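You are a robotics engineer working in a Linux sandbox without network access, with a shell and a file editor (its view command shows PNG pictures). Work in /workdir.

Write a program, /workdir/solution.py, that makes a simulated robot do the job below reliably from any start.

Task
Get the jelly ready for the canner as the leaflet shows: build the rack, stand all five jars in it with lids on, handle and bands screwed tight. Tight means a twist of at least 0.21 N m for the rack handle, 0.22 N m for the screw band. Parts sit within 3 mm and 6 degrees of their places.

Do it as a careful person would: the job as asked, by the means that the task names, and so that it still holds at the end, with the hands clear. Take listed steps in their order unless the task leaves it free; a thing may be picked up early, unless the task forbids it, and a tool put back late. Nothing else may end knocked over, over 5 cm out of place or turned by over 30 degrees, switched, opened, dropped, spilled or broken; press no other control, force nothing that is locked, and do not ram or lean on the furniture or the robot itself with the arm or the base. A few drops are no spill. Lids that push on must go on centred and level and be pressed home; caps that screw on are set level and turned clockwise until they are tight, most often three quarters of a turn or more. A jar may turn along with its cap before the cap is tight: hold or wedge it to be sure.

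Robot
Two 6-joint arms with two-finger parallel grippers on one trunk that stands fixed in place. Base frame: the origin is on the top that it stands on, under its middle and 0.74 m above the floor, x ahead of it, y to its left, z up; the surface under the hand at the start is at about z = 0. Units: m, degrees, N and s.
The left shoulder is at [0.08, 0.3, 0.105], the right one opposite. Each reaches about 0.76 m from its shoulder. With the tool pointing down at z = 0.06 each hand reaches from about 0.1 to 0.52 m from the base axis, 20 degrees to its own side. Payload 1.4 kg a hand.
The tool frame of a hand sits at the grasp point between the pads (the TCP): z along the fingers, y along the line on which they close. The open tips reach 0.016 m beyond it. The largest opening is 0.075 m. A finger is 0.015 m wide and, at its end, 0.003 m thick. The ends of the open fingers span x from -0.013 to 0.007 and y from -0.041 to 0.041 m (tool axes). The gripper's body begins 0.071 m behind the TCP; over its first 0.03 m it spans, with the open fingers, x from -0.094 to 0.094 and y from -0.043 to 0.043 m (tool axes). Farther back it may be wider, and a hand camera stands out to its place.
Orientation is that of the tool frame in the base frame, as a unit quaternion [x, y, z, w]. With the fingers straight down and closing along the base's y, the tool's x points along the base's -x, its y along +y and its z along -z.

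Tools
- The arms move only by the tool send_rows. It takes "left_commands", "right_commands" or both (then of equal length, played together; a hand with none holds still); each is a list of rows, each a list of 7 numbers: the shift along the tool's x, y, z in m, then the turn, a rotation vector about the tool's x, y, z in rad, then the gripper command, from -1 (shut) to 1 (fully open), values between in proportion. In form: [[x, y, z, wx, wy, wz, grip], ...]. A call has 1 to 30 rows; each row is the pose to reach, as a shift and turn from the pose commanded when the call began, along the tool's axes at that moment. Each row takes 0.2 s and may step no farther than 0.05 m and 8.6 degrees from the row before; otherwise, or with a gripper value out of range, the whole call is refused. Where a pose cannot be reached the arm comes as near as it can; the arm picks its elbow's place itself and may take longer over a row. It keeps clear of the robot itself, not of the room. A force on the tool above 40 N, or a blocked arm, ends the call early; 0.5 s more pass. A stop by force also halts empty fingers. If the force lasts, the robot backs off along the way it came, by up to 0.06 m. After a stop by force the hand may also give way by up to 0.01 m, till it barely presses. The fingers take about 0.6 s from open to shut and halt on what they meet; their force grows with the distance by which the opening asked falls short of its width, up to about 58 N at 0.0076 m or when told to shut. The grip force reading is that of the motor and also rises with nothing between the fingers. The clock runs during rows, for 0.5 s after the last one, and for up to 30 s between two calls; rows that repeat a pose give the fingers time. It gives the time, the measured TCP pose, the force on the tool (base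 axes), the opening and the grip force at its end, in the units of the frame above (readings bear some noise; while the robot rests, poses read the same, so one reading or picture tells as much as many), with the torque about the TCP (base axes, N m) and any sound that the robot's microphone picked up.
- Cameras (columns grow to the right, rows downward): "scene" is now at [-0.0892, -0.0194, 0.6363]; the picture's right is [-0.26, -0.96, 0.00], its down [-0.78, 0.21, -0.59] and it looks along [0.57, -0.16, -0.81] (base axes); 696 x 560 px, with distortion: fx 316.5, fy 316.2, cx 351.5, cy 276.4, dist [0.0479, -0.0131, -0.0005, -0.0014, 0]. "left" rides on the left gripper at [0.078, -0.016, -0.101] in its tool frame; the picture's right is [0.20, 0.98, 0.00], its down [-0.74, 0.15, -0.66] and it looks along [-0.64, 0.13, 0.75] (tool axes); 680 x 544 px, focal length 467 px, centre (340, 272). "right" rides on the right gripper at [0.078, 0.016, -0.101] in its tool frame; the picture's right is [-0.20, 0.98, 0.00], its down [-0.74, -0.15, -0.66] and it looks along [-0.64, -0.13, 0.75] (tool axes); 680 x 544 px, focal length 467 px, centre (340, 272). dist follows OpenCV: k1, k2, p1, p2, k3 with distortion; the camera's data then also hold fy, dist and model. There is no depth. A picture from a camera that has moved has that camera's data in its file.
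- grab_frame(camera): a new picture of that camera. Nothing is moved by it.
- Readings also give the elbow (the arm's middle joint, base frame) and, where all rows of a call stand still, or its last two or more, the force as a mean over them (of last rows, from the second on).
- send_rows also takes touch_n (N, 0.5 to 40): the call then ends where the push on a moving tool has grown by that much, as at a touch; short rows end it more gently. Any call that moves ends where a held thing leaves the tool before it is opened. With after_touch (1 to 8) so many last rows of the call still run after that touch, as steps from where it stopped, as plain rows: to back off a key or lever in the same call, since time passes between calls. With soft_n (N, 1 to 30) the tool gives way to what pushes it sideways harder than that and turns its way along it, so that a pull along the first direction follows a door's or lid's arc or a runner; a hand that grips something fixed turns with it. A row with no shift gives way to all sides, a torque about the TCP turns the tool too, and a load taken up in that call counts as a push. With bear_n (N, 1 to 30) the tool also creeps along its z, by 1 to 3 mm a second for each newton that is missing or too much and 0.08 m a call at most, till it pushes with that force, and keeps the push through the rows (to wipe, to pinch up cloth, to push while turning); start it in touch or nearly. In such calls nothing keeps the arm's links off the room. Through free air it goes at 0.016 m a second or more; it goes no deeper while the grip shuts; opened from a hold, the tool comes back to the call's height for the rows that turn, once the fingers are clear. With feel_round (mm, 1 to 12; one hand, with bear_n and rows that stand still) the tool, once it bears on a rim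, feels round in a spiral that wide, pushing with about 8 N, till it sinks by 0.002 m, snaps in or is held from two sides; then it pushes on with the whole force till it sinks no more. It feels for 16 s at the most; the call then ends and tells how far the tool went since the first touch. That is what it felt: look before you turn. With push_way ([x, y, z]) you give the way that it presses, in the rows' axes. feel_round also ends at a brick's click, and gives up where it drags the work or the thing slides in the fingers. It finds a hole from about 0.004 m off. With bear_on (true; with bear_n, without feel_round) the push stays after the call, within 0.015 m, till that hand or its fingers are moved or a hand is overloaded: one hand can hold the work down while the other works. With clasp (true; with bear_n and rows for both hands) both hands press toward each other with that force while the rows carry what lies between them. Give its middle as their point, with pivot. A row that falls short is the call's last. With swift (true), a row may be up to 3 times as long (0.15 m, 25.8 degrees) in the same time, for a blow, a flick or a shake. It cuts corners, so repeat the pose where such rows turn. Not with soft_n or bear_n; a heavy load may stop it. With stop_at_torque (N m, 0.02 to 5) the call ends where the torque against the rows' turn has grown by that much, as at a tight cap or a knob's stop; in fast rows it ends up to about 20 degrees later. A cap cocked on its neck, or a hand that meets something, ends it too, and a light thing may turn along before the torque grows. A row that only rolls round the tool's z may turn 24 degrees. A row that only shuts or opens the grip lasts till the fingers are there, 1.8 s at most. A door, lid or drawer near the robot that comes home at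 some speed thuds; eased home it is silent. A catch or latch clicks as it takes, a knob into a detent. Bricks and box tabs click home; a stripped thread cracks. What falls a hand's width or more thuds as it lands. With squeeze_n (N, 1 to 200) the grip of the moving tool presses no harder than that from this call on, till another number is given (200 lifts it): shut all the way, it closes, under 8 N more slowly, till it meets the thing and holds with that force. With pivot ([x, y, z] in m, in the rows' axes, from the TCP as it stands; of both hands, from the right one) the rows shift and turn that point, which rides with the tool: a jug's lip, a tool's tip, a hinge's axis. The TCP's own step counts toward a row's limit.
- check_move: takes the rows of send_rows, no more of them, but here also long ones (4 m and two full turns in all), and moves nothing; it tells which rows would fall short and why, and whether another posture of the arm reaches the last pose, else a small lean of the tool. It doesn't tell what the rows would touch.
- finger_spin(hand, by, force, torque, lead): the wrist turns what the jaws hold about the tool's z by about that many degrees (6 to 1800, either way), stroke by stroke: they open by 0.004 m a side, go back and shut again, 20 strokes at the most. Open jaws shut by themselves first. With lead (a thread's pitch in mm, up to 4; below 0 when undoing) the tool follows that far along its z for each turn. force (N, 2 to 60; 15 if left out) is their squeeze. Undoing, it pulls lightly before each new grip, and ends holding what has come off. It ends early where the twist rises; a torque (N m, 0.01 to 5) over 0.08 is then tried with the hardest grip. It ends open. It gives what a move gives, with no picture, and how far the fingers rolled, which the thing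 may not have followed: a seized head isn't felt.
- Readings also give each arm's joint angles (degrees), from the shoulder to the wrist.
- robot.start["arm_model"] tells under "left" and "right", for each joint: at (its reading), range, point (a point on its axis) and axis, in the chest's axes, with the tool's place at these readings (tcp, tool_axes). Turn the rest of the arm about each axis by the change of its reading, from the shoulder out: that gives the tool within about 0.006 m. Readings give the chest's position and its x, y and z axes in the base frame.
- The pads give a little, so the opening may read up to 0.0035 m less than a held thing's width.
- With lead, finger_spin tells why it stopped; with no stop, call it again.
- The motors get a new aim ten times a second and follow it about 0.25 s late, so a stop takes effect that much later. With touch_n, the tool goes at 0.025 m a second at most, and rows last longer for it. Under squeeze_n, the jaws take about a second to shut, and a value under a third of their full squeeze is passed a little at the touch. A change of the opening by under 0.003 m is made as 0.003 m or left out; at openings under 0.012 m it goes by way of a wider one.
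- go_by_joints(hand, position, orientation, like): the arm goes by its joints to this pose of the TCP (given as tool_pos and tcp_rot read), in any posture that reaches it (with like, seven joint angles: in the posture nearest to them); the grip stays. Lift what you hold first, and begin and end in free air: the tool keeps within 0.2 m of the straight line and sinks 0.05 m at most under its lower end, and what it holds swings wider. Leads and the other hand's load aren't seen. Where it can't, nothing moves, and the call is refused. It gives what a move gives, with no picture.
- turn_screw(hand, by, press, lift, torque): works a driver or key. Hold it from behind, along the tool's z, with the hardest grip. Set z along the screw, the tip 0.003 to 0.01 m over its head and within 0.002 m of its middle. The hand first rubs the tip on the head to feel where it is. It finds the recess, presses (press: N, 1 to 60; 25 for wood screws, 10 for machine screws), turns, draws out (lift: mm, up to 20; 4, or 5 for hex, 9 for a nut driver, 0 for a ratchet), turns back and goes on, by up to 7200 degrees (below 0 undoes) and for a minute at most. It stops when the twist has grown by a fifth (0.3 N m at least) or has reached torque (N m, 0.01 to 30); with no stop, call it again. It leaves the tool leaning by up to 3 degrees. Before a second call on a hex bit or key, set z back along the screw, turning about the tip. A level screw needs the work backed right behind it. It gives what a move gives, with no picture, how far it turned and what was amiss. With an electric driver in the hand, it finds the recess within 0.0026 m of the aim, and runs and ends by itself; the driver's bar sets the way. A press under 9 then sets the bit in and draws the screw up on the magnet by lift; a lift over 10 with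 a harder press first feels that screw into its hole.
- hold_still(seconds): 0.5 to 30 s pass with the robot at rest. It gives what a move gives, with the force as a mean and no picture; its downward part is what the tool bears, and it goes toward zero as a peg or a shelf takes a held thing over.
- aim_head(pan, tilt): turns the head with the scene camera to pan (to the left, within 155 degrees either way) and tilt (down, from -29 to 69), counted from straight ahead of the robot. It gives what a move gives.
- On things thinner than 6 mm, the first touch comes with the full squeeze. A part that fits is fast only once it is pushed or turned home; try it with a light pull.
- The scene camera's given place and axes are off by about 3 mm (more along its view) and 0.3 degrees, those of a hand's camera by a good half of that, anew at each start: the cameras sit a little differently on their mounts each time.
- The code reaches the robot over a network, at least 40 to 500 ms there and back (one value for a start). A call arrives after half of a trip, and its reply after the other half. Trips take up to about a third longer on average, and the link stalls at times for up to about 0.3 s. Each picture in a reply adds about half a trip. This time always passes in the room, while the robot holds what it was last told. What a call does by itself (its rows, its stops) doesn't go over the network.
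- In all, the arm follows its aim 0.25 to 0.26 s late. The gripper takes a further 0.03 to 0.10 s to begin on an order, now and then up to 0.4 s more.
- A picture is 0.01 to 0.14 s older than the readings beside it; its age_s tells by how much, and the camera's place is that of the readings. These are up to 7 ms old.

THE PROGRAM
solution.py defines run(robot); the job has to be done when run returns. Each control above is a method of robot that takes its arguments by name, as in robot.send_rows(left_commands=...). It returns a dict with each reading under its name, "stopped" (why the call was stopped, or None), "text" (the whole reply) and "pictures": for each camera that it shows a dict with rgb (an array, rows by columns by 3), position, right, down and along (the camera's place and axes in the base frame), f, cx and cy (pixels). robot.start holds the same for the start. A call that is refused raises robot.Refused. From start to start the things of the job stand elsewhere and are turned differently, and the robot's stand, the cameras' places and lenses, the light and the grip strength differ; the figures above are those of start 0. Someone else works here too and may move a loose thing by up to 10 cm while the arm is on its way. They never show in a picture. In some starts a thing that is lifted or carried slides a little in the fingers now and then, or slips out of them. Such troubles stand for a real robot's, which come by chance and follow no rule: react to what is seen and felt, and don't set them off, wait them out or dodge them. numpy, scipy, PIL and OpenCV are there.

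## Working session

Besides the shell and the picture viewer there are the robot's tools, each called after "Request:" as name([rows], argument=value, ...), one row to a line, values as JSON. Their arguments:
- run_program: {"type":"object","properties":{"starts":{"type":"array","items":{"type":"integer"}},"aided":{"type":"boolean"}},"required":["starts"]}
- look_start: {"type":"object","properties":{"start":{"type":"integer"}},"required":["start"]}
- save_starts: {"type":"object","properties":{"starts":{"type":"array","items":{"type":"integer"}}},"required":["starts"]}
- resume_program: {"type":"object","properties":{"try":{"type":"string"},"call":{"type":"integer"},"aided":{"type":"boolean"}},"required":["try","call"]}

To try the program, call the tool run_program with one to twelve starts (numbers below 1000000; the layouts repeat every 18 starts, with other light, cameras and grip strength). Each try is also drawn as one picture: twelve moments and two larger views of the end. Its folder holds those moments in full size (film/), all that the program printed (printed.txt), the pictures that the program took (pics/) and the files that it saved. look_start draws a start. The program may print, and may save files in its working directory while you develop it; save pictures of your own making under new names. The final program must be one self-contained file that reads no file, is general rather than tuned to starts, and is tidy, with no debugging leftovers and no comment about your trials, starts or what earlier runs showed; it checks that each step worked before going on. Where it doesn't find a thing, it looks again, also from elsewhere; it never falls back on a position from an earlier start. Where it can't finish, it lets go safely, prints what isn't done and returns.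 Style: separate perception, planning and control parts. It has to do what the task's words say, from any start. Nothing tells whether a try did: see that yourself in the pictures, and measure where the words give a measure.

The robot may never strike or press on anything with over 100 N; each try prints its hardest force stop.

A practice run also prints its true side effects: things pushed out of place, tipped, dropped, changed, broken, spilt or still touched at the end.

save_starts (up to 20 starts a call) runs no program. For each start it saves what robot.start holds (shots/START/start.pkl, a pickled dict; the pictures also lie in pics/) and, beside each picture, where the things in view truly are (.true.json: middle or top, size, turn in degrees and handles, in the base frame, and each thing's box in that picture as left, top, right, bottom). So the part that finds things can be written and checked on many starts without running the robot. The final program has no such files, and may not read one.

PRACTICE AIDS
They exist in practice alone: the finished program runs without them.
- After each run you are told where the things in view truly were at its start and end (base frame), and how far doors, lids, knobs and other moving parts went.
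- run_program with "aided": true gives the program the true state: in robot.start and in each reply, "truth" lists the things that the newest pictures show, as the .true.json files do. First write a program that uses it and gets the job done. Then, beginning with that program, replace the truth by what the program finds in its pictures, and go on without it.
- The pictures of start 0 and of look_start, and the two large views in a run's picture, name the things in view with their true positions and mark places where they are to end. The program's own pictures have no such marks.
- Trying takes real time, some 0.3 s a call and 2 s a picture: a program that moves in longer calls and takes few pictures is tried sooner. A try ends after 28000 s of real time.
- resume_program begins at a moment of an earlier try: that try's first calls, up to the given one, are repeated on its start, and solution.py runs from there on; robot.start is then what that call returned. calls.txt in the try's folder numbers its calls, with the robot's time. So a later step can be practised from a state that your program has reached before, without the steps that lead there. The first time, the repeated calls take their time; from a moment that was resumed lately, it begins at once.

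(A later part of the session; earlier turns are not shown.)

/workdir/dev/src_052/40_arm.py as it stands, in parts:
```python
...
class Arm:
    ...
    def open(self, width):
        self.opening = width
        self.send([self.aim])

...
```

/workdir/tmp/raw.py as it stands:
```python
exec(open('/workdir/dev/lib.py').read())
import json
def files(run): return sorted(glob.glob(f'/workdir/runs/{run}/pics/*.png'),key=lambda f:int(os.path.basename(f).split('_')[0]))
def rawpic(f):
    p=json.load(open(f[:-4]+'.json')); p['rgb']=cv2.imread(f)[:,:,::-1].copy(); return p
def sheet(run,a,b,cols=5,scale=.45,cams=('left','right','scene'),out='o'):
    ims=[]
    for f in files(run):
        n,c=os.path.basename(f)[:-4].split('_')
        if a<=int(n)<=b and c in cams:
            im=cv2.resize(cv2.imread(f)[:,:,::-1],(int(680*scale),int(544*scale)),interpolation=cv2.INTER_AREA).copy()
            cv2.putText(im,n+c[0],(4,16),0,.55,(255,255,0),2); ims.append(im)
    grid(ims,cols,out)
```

View /workdir/runs/052_start201/film.png

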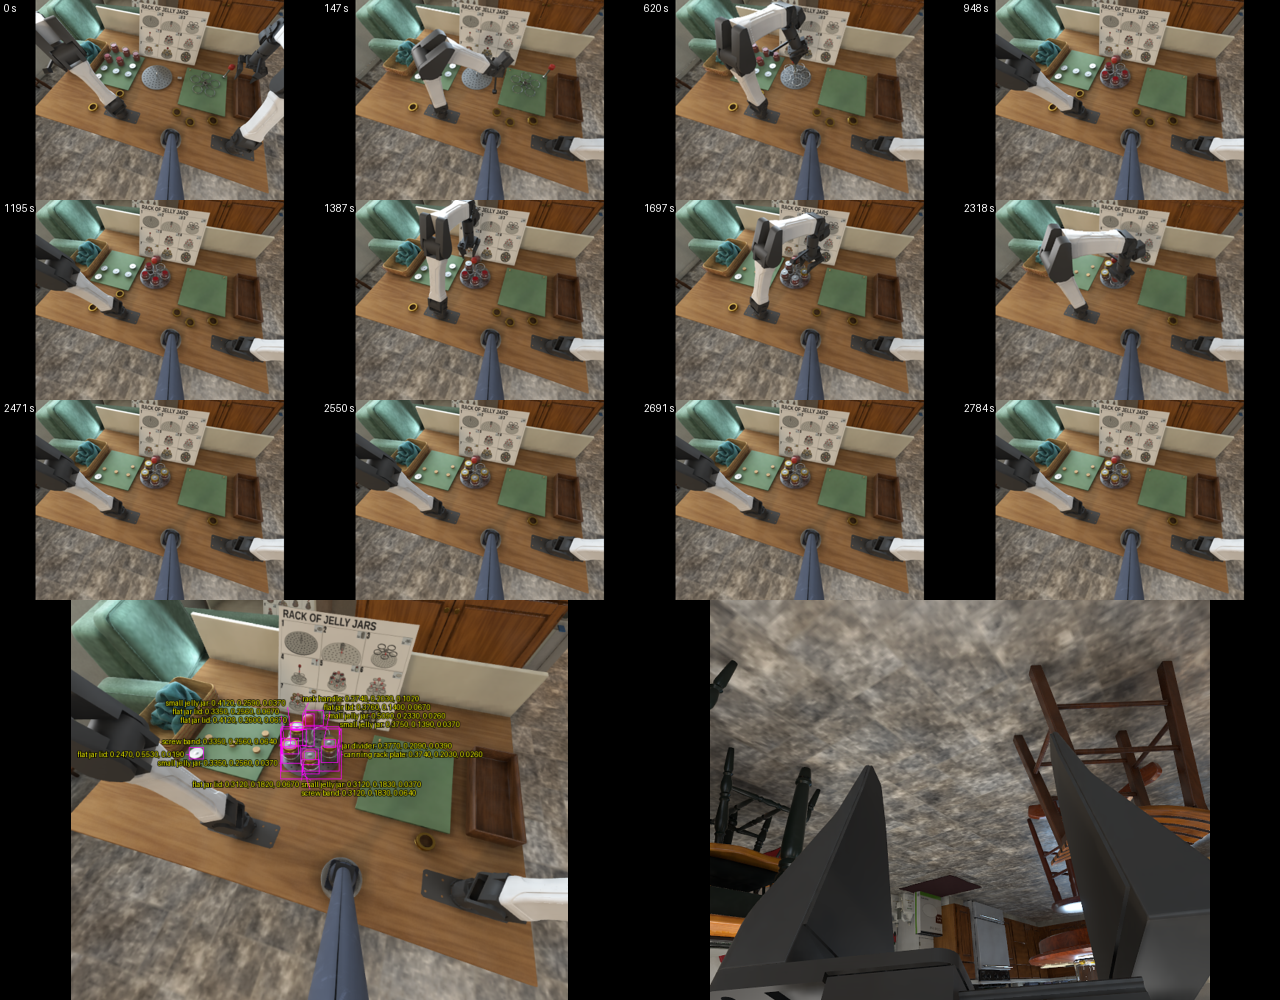

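```bash
cd /workdir; awk '$2>780 && $2<1060' runs/052_start201/calls.txt | awk '{printf "%s:%s:%s ", $1,$2,substr($4,1,4)} END{print ""}' | fold -w 200 | head -30; ls runs/052_start201/pics | grep png | sort -n | sed -n 85,135p | tr '\n' ' '; cat runs/052_start201/pics/$(ls runs/052_start201/pics | grep json | sort -n | sed -n 100p)
```

```text
434:780.9:go_b 435:781.7:go_b 436:783.2:send 437:789.9:send 438:792.5:send 439:792.6:grab 440:799.1:send 441:799.3:grab 442:802.2:send 443:802.4:grab 444:804.2:send 445:804.3:grab 446:806.1:send 447:8
06.2:grab 448:808.5:send 449:808.6:grab 450:810.9:send 451:811.0:grab 452:812.7:send 453:812.8:grab 454:814.9:send 455:815.0:grab 456:837.6:send 457:845.0:send 458:847.4:send 459:847.5:grab 460:849.2:
send 461:849.3:grab 462:851.6:send 463:853.2:send 464:855.0:send 465:857.5:send 466:861.4:send 467:863.6:send 468:865.2:send 469:865.3:grab 470:869.3:send 471:871.3:send 472:872.4:send 473:873.4:send 
474:874.4:send 475:875.8:send 476:875.9:grab 477:876.8:grab 478:898.8:send 479:903.8:send 480:903.9:grab 481:905.5:send 482:905.6:grab 483:907.9:send 484:909.6:send 485:911.4:send 486:915.7:send 487:9
15.8:grab 488:917.1:send 489:920.5:send 490:921.5:send 491:922.5:send 492:924.4:send 493:924.5:grab 494:927.3:send 495:927.4:grab 496:928.8:send 497:928.9:grab 498:930.9:send 499:931.9:send 500:933.7:
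send 501:935.6:send 502:938.8:send 503:939.6:go_b 504:940.5:go_b 505:942.3:send 506:948.1:send 507:948.2:grab 508:954.8:send 509:954.9:grab 510:968.5:send 511:968.6:grab 512:970.0:send 513:971.6:send 
514:971.7:grab 515:973.4:send 516:973.5:grab 517:975.8:send 518:975.9:grab 519:977.7:send 520:979.1:send 521:979.2:grab 522:980.9:send 523:981.0:grab 524:982.4:send 525:983.8:send 526:983.9:grab 527:1
007.9:send 528:1008.3:grab 529:1014.8:send 530:1014.9:grab 531:1032.7:send 532:1032.8:grab 533:1039.5:send 534:1039.6:grab 535:1040.7:send 536:1042.3:send 537:1042.5:grab 538:1044.2:send 539:1044.3:gr
ab 540:1046.0:send 541:1047.7:send 542:1047.8:grab 543:1050.1:send 544:1050.2:grab 545:1051.9:send 546:1052.0:grab 547:1053.8:send 548:1054.0:grab 
333_left.png 354_left.png 375_left.png 398_scene.png 400_left.png 401_scene.png 403_left.png 405_left.png 411_left.png 419_left.png 420_scene.png 422_left.png 424_left.png 432_left.png 440_left.png 441_scene.png 444_left.png 446_left.png 453_left.png 462_left.png 463_scene.png 465_left.png 467_left.png 478_scene.png 480_left.png 482_left.png 484_left.png 486_left.png 488_left.png 490_left.png 492_left.png 494_left.png 499_left.png 501_left.png 509_left.png 516_left.png 517_scene.png 520_left.png 522_left.png 527_left.png 534_scene.png 536_left.png 538_left.png 548_scene.png 550_left.png 552_left.png 555_left.png 557_left.png 559_left.png 562_left.png 564_left.png {"position": [-0.0987, 0.0187, 0.626], "right": [0.2925, -0.9563, 0.0], "down": [-0.8462, -0.2588, -0.4657], "along": [0.4454, 0.1362, -0.8849], "f": 323.2, "cx": 351.5, "cy": 276.4, "fy": 322.9, "dist": [0.0479, -0.0131, -0.0005, -0.0014, 0], "model": "radial", "age_s": 0.037}
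```

```bash
cd /workdir; wc -l dev/src/*.py; cat dev/src/50_job.py
```

```text
    29 dev/src/00_head.py
   159 dev/src/10_kin.py
   215 dev/src/20_view.py
   264 dev/src/21_fit.py
    40 dev/src/22_hand.py
   171 dev/src/23_parts.py
    99 dev/src/24_survey.py
   293 dev/src/25_world.py
   232 dev/src/26_close.py
   167 dev/src/27_fallen.py
   225 dev/src/30_room.py
   363 dev/src/31_plan.py
   266 dev/src/40_arm.py
   393 dev/src/41_hand.py
   432 dev/src/50_job.py
  3348 total
# ---------------------------------------------------------------------------
# The job
# ---------------------------------------------------------------------------

ATTEMPTS, MOST_SETBACKS = 6, 40    # for one step in a row, and in all
FREE_RUN, MOST_RUN = np.radians([1100, 2400])    # turning of the handle: till it may get tight, and at most
MOST_WRINGS = 12    # strokes on a band while the other hand holds the jar
RUN_DOWN = np.radians(450)    # what a band takes from the top of its thread to the lid


class Job:
    def __init__(self, robot):
        self.link, self.world = Link(robot), World()
        self.hands = {side: Hand(self.link, side, self.world) for side in SIDES}
        self.head_home = self.head = tuple(robot.start['head pan, tilt'])
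        self.setbacks = 0
        self.shunned = Counter()    # extra costs of the grasps that have failed

    @property
    def planner(self):
        return Planner(self.world, {side: hand.model for side, hand in self.hands.items()}, self.shunned)

    def use(self, side):
        """One hand, with the other out of its way."""
        self.hands[opposite(side)].park()
        return self.hands[side]

    def park_both(self):
        for hand in self.hands.values():
            hand.park()

    # Looking about

    def head_view(self, pan=0, tilt=0):
        aim = self.head_home[0] + pan, min(self.head_home[1] + tilt, 68)
        if aim != self.head:
            self.head = aim
            self.link.call('aim_head', pan=aim[0], tilt=aim[1])
        view = View(self.link.picture('scene'))
        hide_robot(view, self.hands.values())
        return view

    def head_views(self):
        yield from (self.head_view(*aim) for aim in ((0, 0), (30, 8), (-30, 8), (0, -15)))

    def hand_views(self, side, tools, room):
        hand = self.hands[side]
        hand.opening = FULL_OPENING
        for tool in freed(hand.model, tools, room):
            self.use(side).go(tool, room)
            yield hand.look()

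    def views_of(self, middle):
        """Views of a spot from several sides, by the hand that is better placed for it."""
        room = Room(self.world.columns())
        tools = {side: viewpoints(hand.model, middle, room) for side, hand in self.hands.items()}
        side = min(SIDES, key=lambda side: distance(BASES[side], middle) - min(len(tools[side]), 5))
        yield from self.hand_views(side, tools[side], room)

    def rack_views(self):
        return self.views_of(self.world.rack[:3, 3])

    def all_views(self):
        """Views of the table, the likeliest to show something new first."""
        heads = self.head_views()
        for chosen, count in ((slice(1), 1), (slice(1, None), 3)):
            self.park_both()
            yield from itertools.islice(heads, count)
            for side, hand in self.hands.items():
                yield from self.hand_views(side, list(lookouts(hand.model))[chosen], Room(self.world.columns()))
        yield from self.rack_views()

    def examine(self, kinds):
        """Looks at each doubtful part of these kinds from several sides, to see if it is there and how it lies."""
        world = self.world
        for part in [part for part in world.loose if part.doubtful and part.kind in kinds]:
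            middle = part.middle * (1, 1, 0)
            views = list(self.views_of(middle))
            if found := len(views) > 1 and find_fallen(views, world, part.kind, middle):
                world.loose.remove(part)
                world.accept(found)
            else:
                world.lose(part)
            self.park_both()

    def search(self, kinds):
        """Looks about till no part of these kinds is missing."""
        world, views = self.world, self.all_views()
        while any(map(world.missing, kinds)) and (view := next(views, None)):
            world.update(view)
            note('survey', world=world)  #dev
            self.examine(kinds)
        for kind in filter(world.missing, kinds):
            if kind in world.upset:
                world.suspect(kind, world.rack[:3, 3])
                self.examine([kind])
            if not world.lying_about(kind):
                world.pardon(kind)
        world.unsought -= set(kinds)

    def find_rack(self):
        """Looks afresh where the rack stands and how it is turned. Returns the view that showed it."""
        self.park_both()
        self.world.follow_shifts(self.head_view())
        for view in self.rack_views():
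            if locate_rack(view, self.world, wide=True) is not None:
                return view
        raise Setback("the rack doesn't show")

    # Getting ready

    def clear_view(self):
        """Lifts the hands and swings the arms aside."""
        for swing in (0, 1):
            for hand in self.hands.values():
                q = solve_joints(hand.side, parked(hand.side)) * (swing, 1, 1, 1, 1, 1)
                hand.drive(hand.q, q, 5 + 9 * swing)

    def find_table(self):
        for view in self.head_views():
            if self.world.find_furniture(view):
                self.world.update(view)
                note('survey', world=self.world)  #dev
                return
        raise Setback("the rack plate, the mats or the leaflet don't show")

    def calibrate(self):
        """Finds out, by looking at the plate in several postures, where the hands and their cameras truly are."""
        middle, sightings, guesses = self.world.rack[:3, 3], [], {}
        room = Room([(outline, radius + 0.015, height + 0.025) for outline, radius, height in self.world.columns()])
        for side, hand in self.hands.items():
            views, count = [], len(sightings)
            for view in self.hand_views(side, plate_lookouts(hand.model, middle), room):
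                views.append(view)
                if sighting := sight_plate(view, middle):
                    read = solve_joints(side, view.told @ inverse(camera_mount(side)))
                    sightings.append(dict(side=side, read=read, ways=hand.ways.copy(), plate=sighting[0]))
            hand.go(parked(side), room)
            if len(sightings) < count + 4 or (mount := find_mount(side, views)) is None:
                self.find_table()
                raise Setback(f"the {side} hand's camera doesn't show the plate and the fingers well enough")
            guesses[side] = ArmModel(side, mount, hand.model.home)
            hand.wood = np.median([view.wood for view in views], 0)
        models, plate, errors = calibrate(sightings, guesses, middle)
        note('calibrated', errors=errors * 1e3, moved=(plate[:2, 3] - middle[:2]) * 1e3, truth=('plate', plate))  #dev
        if errors.max() > 0.004:
            self.find_table()
            raise Setback('the sightings of the plate disagree')
        for side, hand in self.hands.items():
            hand.model = models[side]
        self.world.rack = plate @ RACK_ON_PLATE

    # The steps of the leaflet

    def install(self, kind):
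        """Gets one more part of a kind into the rack, by way of resting spots if need be."""
        world = self.world
        for _ in range(5):
            if kind not in world.unsought:
                world.update(self.head_view())
            self.examine([kind])
            if kind in world.unsought or not world.lying_about(kind):
                self.search([kind])
            if not world.open_places(kind):
                return
            if (hop := self.planner.next_hop(kind, world.open_places(kind))) is None:
                if any(map(self.rescue, world.lying_about(kind))):
                    continue
                world.doubt(kind)
                raise Setback(f'no {kind.name} is within reach')
            note('HOP', kind.name, hop=hop)  #dev
            hand, hop.part.frame, place = self.use(hop.side), hop.frame, hop.spot.place
            with self.trying(kind, hop.side, hop.lean):
                hand.take(hop.part, hop.grip, hop.tool)
                under = world.place_under(hop.part) if kind is BAND else None
                if under in world.open_places(BAND) and hand.jar_follows(under):
                    return hand.leave_in(under)
                hand.lift()
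                if place is None:
                    hand.set_down(hop.spot)
                else:
                    hand.put_in(place, self.planner.seat_room(kind, place))
                    return self.check_seat(hand.look(), kind, place)
        raise Setback(f'the {kind.name} gets no nearer to its place')

    @contextmanager
    def trying(self, *grasp_key):
        """Makes a grasp less likely to be chosen again if what is done with it fails."""
        try:
            yield
        except Setback:
            self.shunned[grasp_key] += 0.6
            raise

    def check_seat(self, view, kind, place):
        """Makes sure that a part sits well in the rack. One that doesn't counts as loose again."""
        world = self.world
        stood = world.placed[kind, place]
        if not sits_well(kind, off := measure_seated(view, world, kind, place)):
            note('second look', kind.name, off=off)  #dev
            world.placed[kind, place] = stood
            self.find_rack()
            offs = (measure_seated(view, world, kind, place) for view in self.rack_views())
            off = next((off for off in offs if off is not None), off)
        note('SEATED', kind.name, place=place, off=off, truth=(kind, world.rack @ world.seat(kind, place)), truth2=(JAR if kind in (LID, BAND) else 'plate', world.rack @ world.seat(kind, place)))  #dev
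        if not sits_well(kind, off):
            world.unseat(kind, place)
            raise Setback(f"the {kind.name} doesn't sit well")

    @contextmanager
    def turning(self, kind, place):
        """Brings a hand to a part in the rack that is to be turned.

        Gives the hand, the part, the tool's pose in its frame and the angle of a stroke."""
        part = Part(kind, self.world.rack @ self.world.placed[kind, place])
        if (turning := self.planner.turning(kind, place, part.frame)) is None:
            raise Setback(f'no room to turn the {kind.name}')
        side, lean, tool, angle = turning
        note('TURNING', side, deg=np.degrees(angle), q=np.degrees(solve_joints(side, tool)))  #dev
        hand = self.use(side)
        hand.opening = kind.grips[0].width + TURNING_PLAY
        hold = inverse(part.frame) @ tool
        with self.trying(kind, place, side, lean):
            for back in (0.025, 0.01):
                hand.go(backed(part.frame @ hold, back))
                if not hand.sight(part, place):
                    hand.retreat()
                    self.check_seat(hand.look(), kind, place)
                    raise Setback(f"the {kind.name} doesn't show in its place")
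            yield hand, part, hold, angle

    def tighten_handle(self, place):
        """Screws the handle down, feeling for the twist, and bearing on the plate so that it doesn't turn along."""
        with self.turning(HANDLE, place) as (hand, part, hold, angle):
            for _ in range(int(MOST_RUN / angle)):
                self.world.handle_turn += angle
                near_end = self.world.handle_turn > FREE_RUN
                halts = np.linspace(0, angle, int(angle / 0.18) + 2 if near_end else 3)[1:]
                if hand.stroke(part, hold, halts, 14 if near_end else 6):
                    break
                hand.sight(part, place)
            else:
                raise Setback("the handle doesn't get tight")
        note('HANDLE TIGHT', total=np.degrees(self.world.handle_turn))  #dev
        self.world.tight.add((HANDLE, place))
        hand.retreat(0.025)
        measure_seated(self.find_rack(), self.world, DIVIDER, place)

    def run_down(self, place):
        """Screws a band down as far as it goes before the jar turns along, and makes sure that it has caught."""
        with self.turning(BAND, place) as (hand, part, hold, angle):
            count, high = int(np.ceil(RUN_DOWN / angle)), part.frame[2, 3]
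            for _ in range(count):
                hand.stroke(part, hold, [RUN_DOWN / count], 8)
                hand.sight(part, place)
        note('RUN DOWN', high=1e3 * high, now=1e3 * part.frame[2, 3], truth=(BAND, part.frame))  #dev
        if part.frame[2, 3] > min(high - 0.002, BAND.seat):
            hand.seize(part, BAND.grips[0], part.frame @ hold)
            del self.world.placed[BAND, place]
            if not hand.jar_follows(place):
                raise Setback("the band hasn't caught its thread")
        self.world.seal(place, part.frame)
        if hand.cargo:
            hand.let_go()

    def tighten_band(self, place):
        """Lifts a jar by its band, tightens that while the other hand holds the glass, and stands the jar back."""
        world = self.world
        jar = Part(SEALED_JAR, world.rack @ world.placed[SEALED_JAR, place])
        room = self.planner.seat_room(SEALED_JAR, place)
        for side, lean, tool in self.planner.lifts(place)[:5]:
            if meeting := self.planner.meeting(side, inverse(tool) @ jar.frame, room):
                break
        else:
            raise Setback('the hands find no place to meet')
        note('LIFT', side, lean=lean, q=np.degrees(solve_joints(side, tool)), meet=meeting[0] @ inverse(tool) @ jar.frame)  #dev
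        twister, holder = self.use(side), self.hands[opposite(side)]
        with self.trying(SEALED_JAR, side, lean):
            twister.take(jar, SEALED_JAR.grips[0], tool, (0.03,))
            del world.placed[SEALED_JAR, place]
            twister.lift()
            twister.go(meeting[0])
            self.join(holder, twister, GLASS_GRIP, meeting[1])
            jar, hold = Part(SEALED_JAR, twister.carried), inverse(twister.cargo.frame)
            for _ in range(MOST_WRINGS):
                tight = twister.wring(holder)
                twister.grip_afresh(holder, jar, hold)
                if tight:
                    break
            else:
                raise Setback("the band doesn't get tight")
            world.tight.add((SEALED_JAR, place))
            self.withdraw(holder)
            twister.put_in(place, room)
        self.check_seat(twister.look(), SEALED_JAR, place)

    def join(self, hand, carrier, grip, hold):
        """Grips what the other hand carries, with this pose in its frame. Returns the part in tool axes."""
        carrier.see_cargo()
        part, hand.opening = Part(carrier.cargo.kind, carrier.carried), grip.opening
        hand.go(backed(part.frame @ hold, APPROACH), self.room_beside(carrier))
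        part.frame = locate_carried(hand.look(), carrier, part)
        hand.move(backed(part.frame @ hold, APPROACH / 2))
        part.frame = locate_carried(hand.look(), carrier, part)
        return Part(part.kind, hand.close_on(part, grip, part.frame @ hold, grip.squeeze))

    def room_beside(self, hand):
        return Room(self.world.columns(), hand.mover.body(hand.tool, hand.q))

    def withdraw(self, hand):
        """Takes an empty hand away from whatever it is at, and parks it."""
        if travel(hand.tool, parked(hand.side)) > 0.08:
            if hand.opening < hand.width - 0.003:
                hand.press(0)
                hand.open(min(hand.width + 0.02, FULL_OPENING))
            hand.retreat(APPROACH)
            hand.go(parked(hand.side), self.room_beside(self.hands[opposite(hand.side)]))

    # Setbacks

    def rescue(self, part):
        """Does something about a part that no hand can bring to its place. Returns whether there is something to do."""
        if not part.sure:
            part.sure = part.doubtful = True
        elif overturned(part.kind, part.frame) and (pick := self.planner.best_pick(part)):
            self.turn_over(part, *pick)
        elif part.kind is LID and part.middle[2] < 0.03 and (drag := self.planner.drag(part)):
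            side, lean, tool, shift = drag
            note('DRAG', side, lean=lean, tool=tool, shift=1e3 * shift, truth=(LID, part.frame))  #dev
            self.shunned['drag', side, lean] += 1
            self.use(side).drag(part, tool, shift)
            self.park_both()
        else:
            return False
        return True

    def turn_over(self, part, side, grip, lean, tool):
        """Takes a part up by its underside and passes it to the other hand, which sets it down."""
        giver, taker, kind = self.use(side), self.hands[opposite(side)], part.kind
        note('TURN OVER', kind.name, side, lean=lean, at=part.frame, truth=(kind, part.frame))  #dev
        with self.trying(kind, side, lean):
            giver.take(part, grip, tool)
            giver.lift()
            grip = PASSING_GRIP if kind is LID else kind.grips[0]
            if (passing := self.planner.passing(side, giver.cargo, grip)) is None:
                raise Setback('the hands find no place to meet')
            giver.go(passing[0])
            taker.cargo, taker.grip, taker.load = self.join(taker, giver, grip, passing[1]), grip, kind.weight
        giver.let_go()
        self.recover()

    def recover(self):
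        """Sets down what a hand still holds and gets both arms out of the way."""
        for hand in self.hands.values():
            if hand.cargo and hand.opening:
                hand.shut(hand.grip.squeeze)
            if hand.cargo and not hand.holds(hand.grip):
                self.world.drop(Part(hand.cargo.kind, hand.carried))
                hand.cargo, hand.load = None, 0.0
        for hand in sorted(self.hands.values(), key=lambda hand: hand.cargo is not None):
            if hand.cargo:
                with suppress(Setback):
                    hand.lift()
                if (spot := self.planner.nearest_rest(hand.side, hand.cargo, hand.grip)) is None:
                    raise Setback(f'no room to set the {hand.cargo.kind.name} down')
                hand.set_down(spot)
            self.withdraw(hand)

    def clear_up(self):
        """Recovers, if need be by putting a cargo down where it is. Returns whether the hands are clear."""
        if any(self.attempt(self.recover) for _ in range(3)):
            return True
        for hand in self.hands.values():
            if hand.cargo:
                self.attempt(hand.abandon)
        return self.persist(self.recover)

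    def attempt(self, step, *arguments):
        """Tries a step. Returns whether it has worked."""
        try:
            step(*arguments)
        except Setback as setback:
            self.setbacks += 1
            print(f'Setback: {setback}.')
            note('SETBACK', str(setback), trace=True)  #dev
            return False
        return True

    def persist(self, step):
        return any(self.attempt(step) for _ in range(ATTEMPTS))

    def steps_left(self):
        """The steps that can be taken now, in the leaflet's order."""
        screwing = {HANDLE: self.tighten_handle, BAND: self.run_down, SEALED_JAR: self.tighten_band}
        for kind in (SEALED_JAR, *KINDS):
            yield from ((screwing[kind], place) for place in self.world.not_tight(kind))
            if self.world.open_places(kind):
                yield self.install, kind

    def take_steps(self):
        """Takes step after step, leaving out those that keep failing. Returns whether the robot can go on."""
        failures = Counter()
        while step := next((step for step in self.steps_left() if failures[step] < ATTEMPTS), None):
            if self.attempt(*step):
                del failures[step]
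                continue
            failures[step] += 1
            if self.setbacks > MOST_SETBACKS or not self.clear_up():
                return False
            self.attempt(self.find_rack)
        return True

    def work(self):
        self.clear_view()
        if self.persist(self.find_table) and self.persist(self.calibrate):
            self.attempt(self.search, KINDS)
            if self.take_steps():
                self.take_steps()

    def finish(self):
        """Lets go, clears the hands and says what is left undone."""
        if self.world.rack is not None:
            self.clear_up()
        undone = self.world.undone()
        print('Not done: ' + '; '.join(undone) + '.' if undone else 'The rack is built and all five jars are sealed.')


def run(robot):
    job = Job(robot)
    watch(job)  #dev
    job.attempt(job.work)
    job.finish()
```

```bash
cd /workdir; python3 - <<'E'
exec(open('/workdir/tmp/raw.py').read())
sheet('052_start201',440,580,cols=6,scale=.42)
E
```

```text
(no output)
```

View /workdir/tmp/o.png

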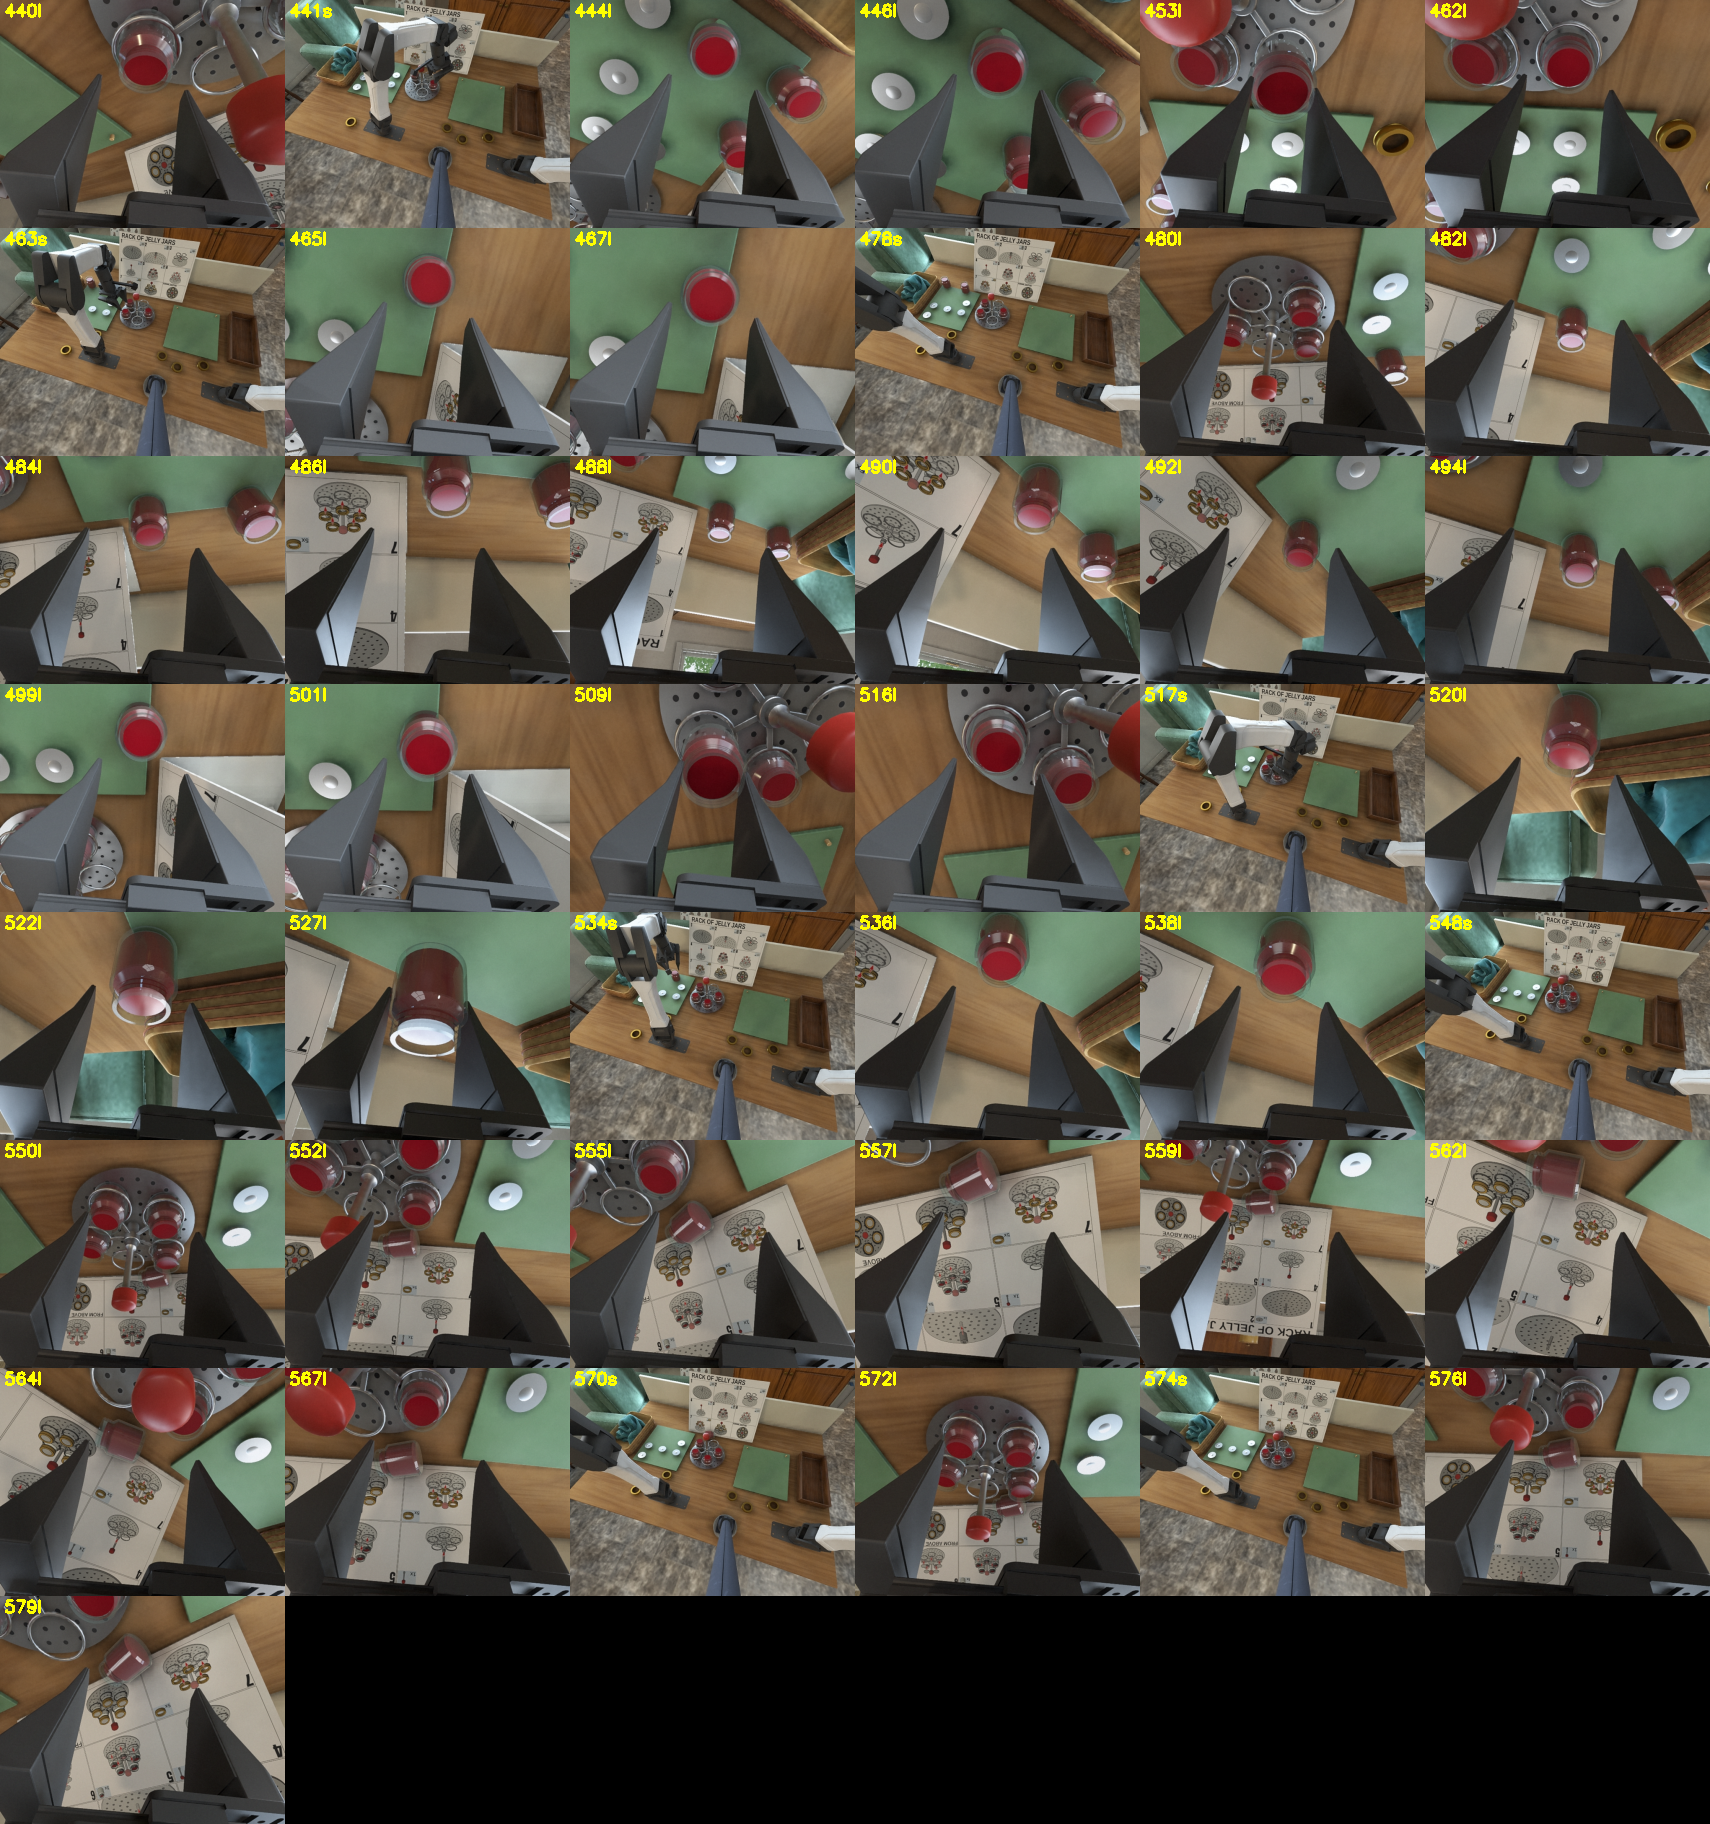

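```bash
cd /workdir; cat dev/src/23_parts.py | sed -n 1,171p | grep -n -i "ring\|pitch\|PLACES\|radius" | head -20; cat > tmp/m52.py <<'E'
import numpy as np
D={
194:((.352,-.119),-43,[(.345,-.187),(.413,-.148),(.286,-.134),(.319,-.063),(.397,-.071)],[(.346,-.186),(.287,-.133),(.32,-.063),(.397,-.072),(.412,-.148)]),
195:((.328,.061),-44,[(.297,.12),(.318,-.005),(.387,.03),(.263,.051),(.375,.108)],[(.263,.05),(.387,.03),(.374,.108),(.319,-.006),(.298,.121)]),
196:((.35,.173),-91,[(.295,.212),(.295,.135),(.371,.236),(.417,.172),(.368,.111)],[(.418,.172),(.295,.135),(.368,.111),(.371,.235),(.296,.212)]),
197:((.348,-.13),-18,[(.414,-.13),(.369,-.066),(.37,-.191),(.296,-.091),(.294,-.171)],[(.37,-.191),(.413,-.13),(.296,-.091),(.369,-.066),(.294,-.172)]),
198:((.311,-.172),-77,[(.375,-.155),(.347,-.23),(.316,-.106),(.25,-.146),(.267,-.223)],[(.375,-.156),(.346,-.23),(.25,-.147),(.317,-.106),(.266,-.222)]),
199:((.382,.196),-105,[(.445,.18),(.341,.248),(.418,.253),(.319,.172),(.385,.129)],[(.386,.129),(.319,.171),(.418,.253),(.446,.18),(.341,.249)]),
200:((.347,-.128),-2,[(.409,-.111),(.382,-.184),(.305,-.18),(.286,-.105),(.349,-.062)],[(.383,-.184),(.41,-.111),(.286,-.106),(.35,-.062),(.305,-.181)]),
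202:((.351,-.115),-32,[(.386,-.06),(.415,-.132),(.356,-.181),(.309,-.063),(.288,-.139)],[(.288,-.139),(.309,-.064),(.386,-.061),(.357,-.181)]),
203:((.356,.167),-90,[(.303,.208),(.378,.232),(.422,.169),(.302,.13),(.378,.105)],[(.379,.106),(.423,.169),(.377,.232),(.302,.129),(.304,.207)]),
204:((.377,-.118),-83,[(.444,-.109),(.406,-.176),(.321,-.086),(.389,-.053),(.33,-.162)],[(.33,-.163),(.444,-.11),(.321,-.086),(.39,-.054),(.405,-.176)]),
205:((.299,-.173),-43,[(.361,-.2),(.347,-.124),(.291,-.237),(.269,-.113),(.234,-.183)],[(.268,-.114),(.292,-.237),(.347,-.125),(.234,-.184)]),
}
rs=[]
for s,(c,t,J,L) in D.items():
    J=np.array(J)-c; L=np.array(L)-c; rs+=list(np.linalg.norm(J,axis=1))
R=np.mean(rs); print('R',R)
for s,(c,t,J,L) in D.items():
    J=np.array(J)-c; L=np.array(L)-c
    a=np.radians(t+90+72*np.arange(5)); P=R*np.c_[np.cos(a),np.sin(a)]
    d=lambda A,B:np.linalg.norm(A[:,None]-B[None],axis=2).min(1)*1e3
    print(s,'jar-place',d(J,P).round(1),'lid-jar',d(L,J).round(1))
E
python3 tmp/m52.py
```

```text
35:    hull: list              # cylinders (radius, from, to) that enclose it
59:RINGS = [0.0658 * heading(0.4 * np.pi * k) for k in range(5)]
81:                     [middle + 0.0019 * UP for middle in RINGS], 0.02945, 0.0016),
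83:    marks=[('steel', middle + 0.0295 * out, 0.002) for middle in RINGS for out in ring(8)[0]], least=(0.025, 0.42),
108:    hull=[(0.022, 0, 0.002)], marks=[('steel', 0.014 * out, 0.009) for out in ring(8)[0]], least=(0.1, 0.6),
116:    hull=[(0.0246, 0, 0.0135)], marks=[('gold', 0.021 * out + 0.012 * UP, 0.004) for out in ring(10)[0]],
137:    return apply(frame, np.vstack([ring(int(8 + 500 * radius))[0] * radius + z * UP for radius, low, high in kind.hull
168:        ends = [(apply(self.frame, [low * UP, high * UP]), radius) for radius, low, high in self.kind.hull]
169:        return [(axis, radius, axis[:, 2].max() + radius * slope) for axis, radius in ends]
R 0.06639133887356827
194 jar-place [2.4 1.3 2.5 2.2 0.6] lid-jar [1.4 1.4 1.  1.  1. ]
195 jar-place [0.4 0.8 2.  1.6 1.2] lid-jar [1.  0.  1.  1.4 1.4]
196 jar-place [2.2 0.6 0.7 0.6 2.1] lid-jar [1. 0. 0. 1. 1.]
197 jar-place [0.4 1.  2.6 1.7 2. ] lid-jar [0. 1. 0. 0. 1.]
198 jar-place [2.2 2.1 0.8 0.1 1. ] lid-jar [1.  1.  1.  1.  1.4]
199 jar-place [1.6 0.9 1.3 1.  0.8] lid-jar [1. 1. 0. 1. 1.]
200 jar-place [2.2 2.3 1.2 1.4 0.5] lid-jar [1. 1. 1. 1. 1.]
202 jar-place [1.3 1.  0.4 1.3 1.7] lid-jar [0. 1. 1. 1.]
203 jar-place [2.1 2.4 2.  2.  1.9] lid-jar [1.4 1.  1.  1.  1.4]
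204 jar-place [1.4 2.4 2.1 0.7 2. ] lid-jar [1.  1.  0.  1.4 1. ]
205 jar-place [2.1 2.8 1.9 2.9 2.7] lid-jar [1.4 1.  1.  1. ]
```

```bash
cd /workdir; sed -n 1,32p solution.py; echo ...; grep -n -i "start [0-9]\|trial\|earlier run\|debug\|TODO\|truth\|imwrite\|imread\|pickle\|json\|open(.*['\"]\|sleep" solution.py; grep -c "print(" solution.py; grep -n "^# [A-Z]" solution.py | head -30; python3 -m py_compile solution.py && echo compiles; cmp solution.py runs/052_start205/solution.py && echo "same as tried"; grep -n "TIGHT\|tight" dev/src/41_hand.py | head -20
```

```text
"""Builds a canning rack, stands five jars of jelly in it and seals them with lids and screw bands.

Perception   finds the parts by their colours with the head's camera, and fits their outlines in close looks with
             the hands' cameras. The holes in the rack plate serve to calibrate both arms.
Planning     chooses the arm, the grasp and any resting spots for each part, and free routes between poses.
Control      leads the soft joints, puts parts in by sight and feel, and screws till the twist is felt.
The job      takes the leaflet's steps in their order, checks each, and makes good what has gone wrong.

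Poses are 4 x 4 matrices in the base frame, in metres and radians unless something else is said.
"""

import copy
import itertools
from collections import Counter
from contextlib import contextmanager, suppress
from dataclasses import dataclass, replace
from functools import cache, cached_property, lru_cache
from operator import itemgetter

import cv2
import numpy as np
from scipy.ndimage import gaussian_filter, maximum_filter
from scipy.optimize import least_squares
from scipy.signal import fftconvolve
from scipy.spatial import cKDTree
from scipy.spatial.transform import Rotation

first, second = itemgetter(0), itemgetter(1)

# ---------------------------------------------------------------------------
# Geometry and the arms' kinematics
# ---------------------------------------------------------------------------
...
2
31:# Geometry and the arms' kinematics
190:# Perception: pictures and the rack plate
199:# Log ratios of red and of blue to green, counted from those of the table's wood.
405:# Perception: fitting a part's outline to a picture
669:# Perception: the hand in its own camera
672:# The hand's build in tool axes, in mm. A finger's y counts outward from its pad; its levels give z, the least
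709:# The parts
880:# Perception: the table as the head camera shows it
979:# Perception: what is known of the table
1272:# Perception: close looks with a hand's camera
1495:# Perception: a part that may lie anyhow, from several sides
1660:# Planning: free space and routes through it
1885:# Planning: grasps, and the hops by which a part gets to its place
2248:# Control: one arm
2511:# Control: what a hand can do with a part
2517:# How a part is offered to its place, try by try: tipped by so many degrees, nearer to the camera and aside in mm.
2889:# The job
compiles
same as tried
6:HANDLE_TWIST, BAND_TWIST = 0.3, 0.43    # N m as felt, well over what counts as tight
374:        """Gives the band one stroke while the other hand holds the glass. Returns whether both feel it tight."""
```

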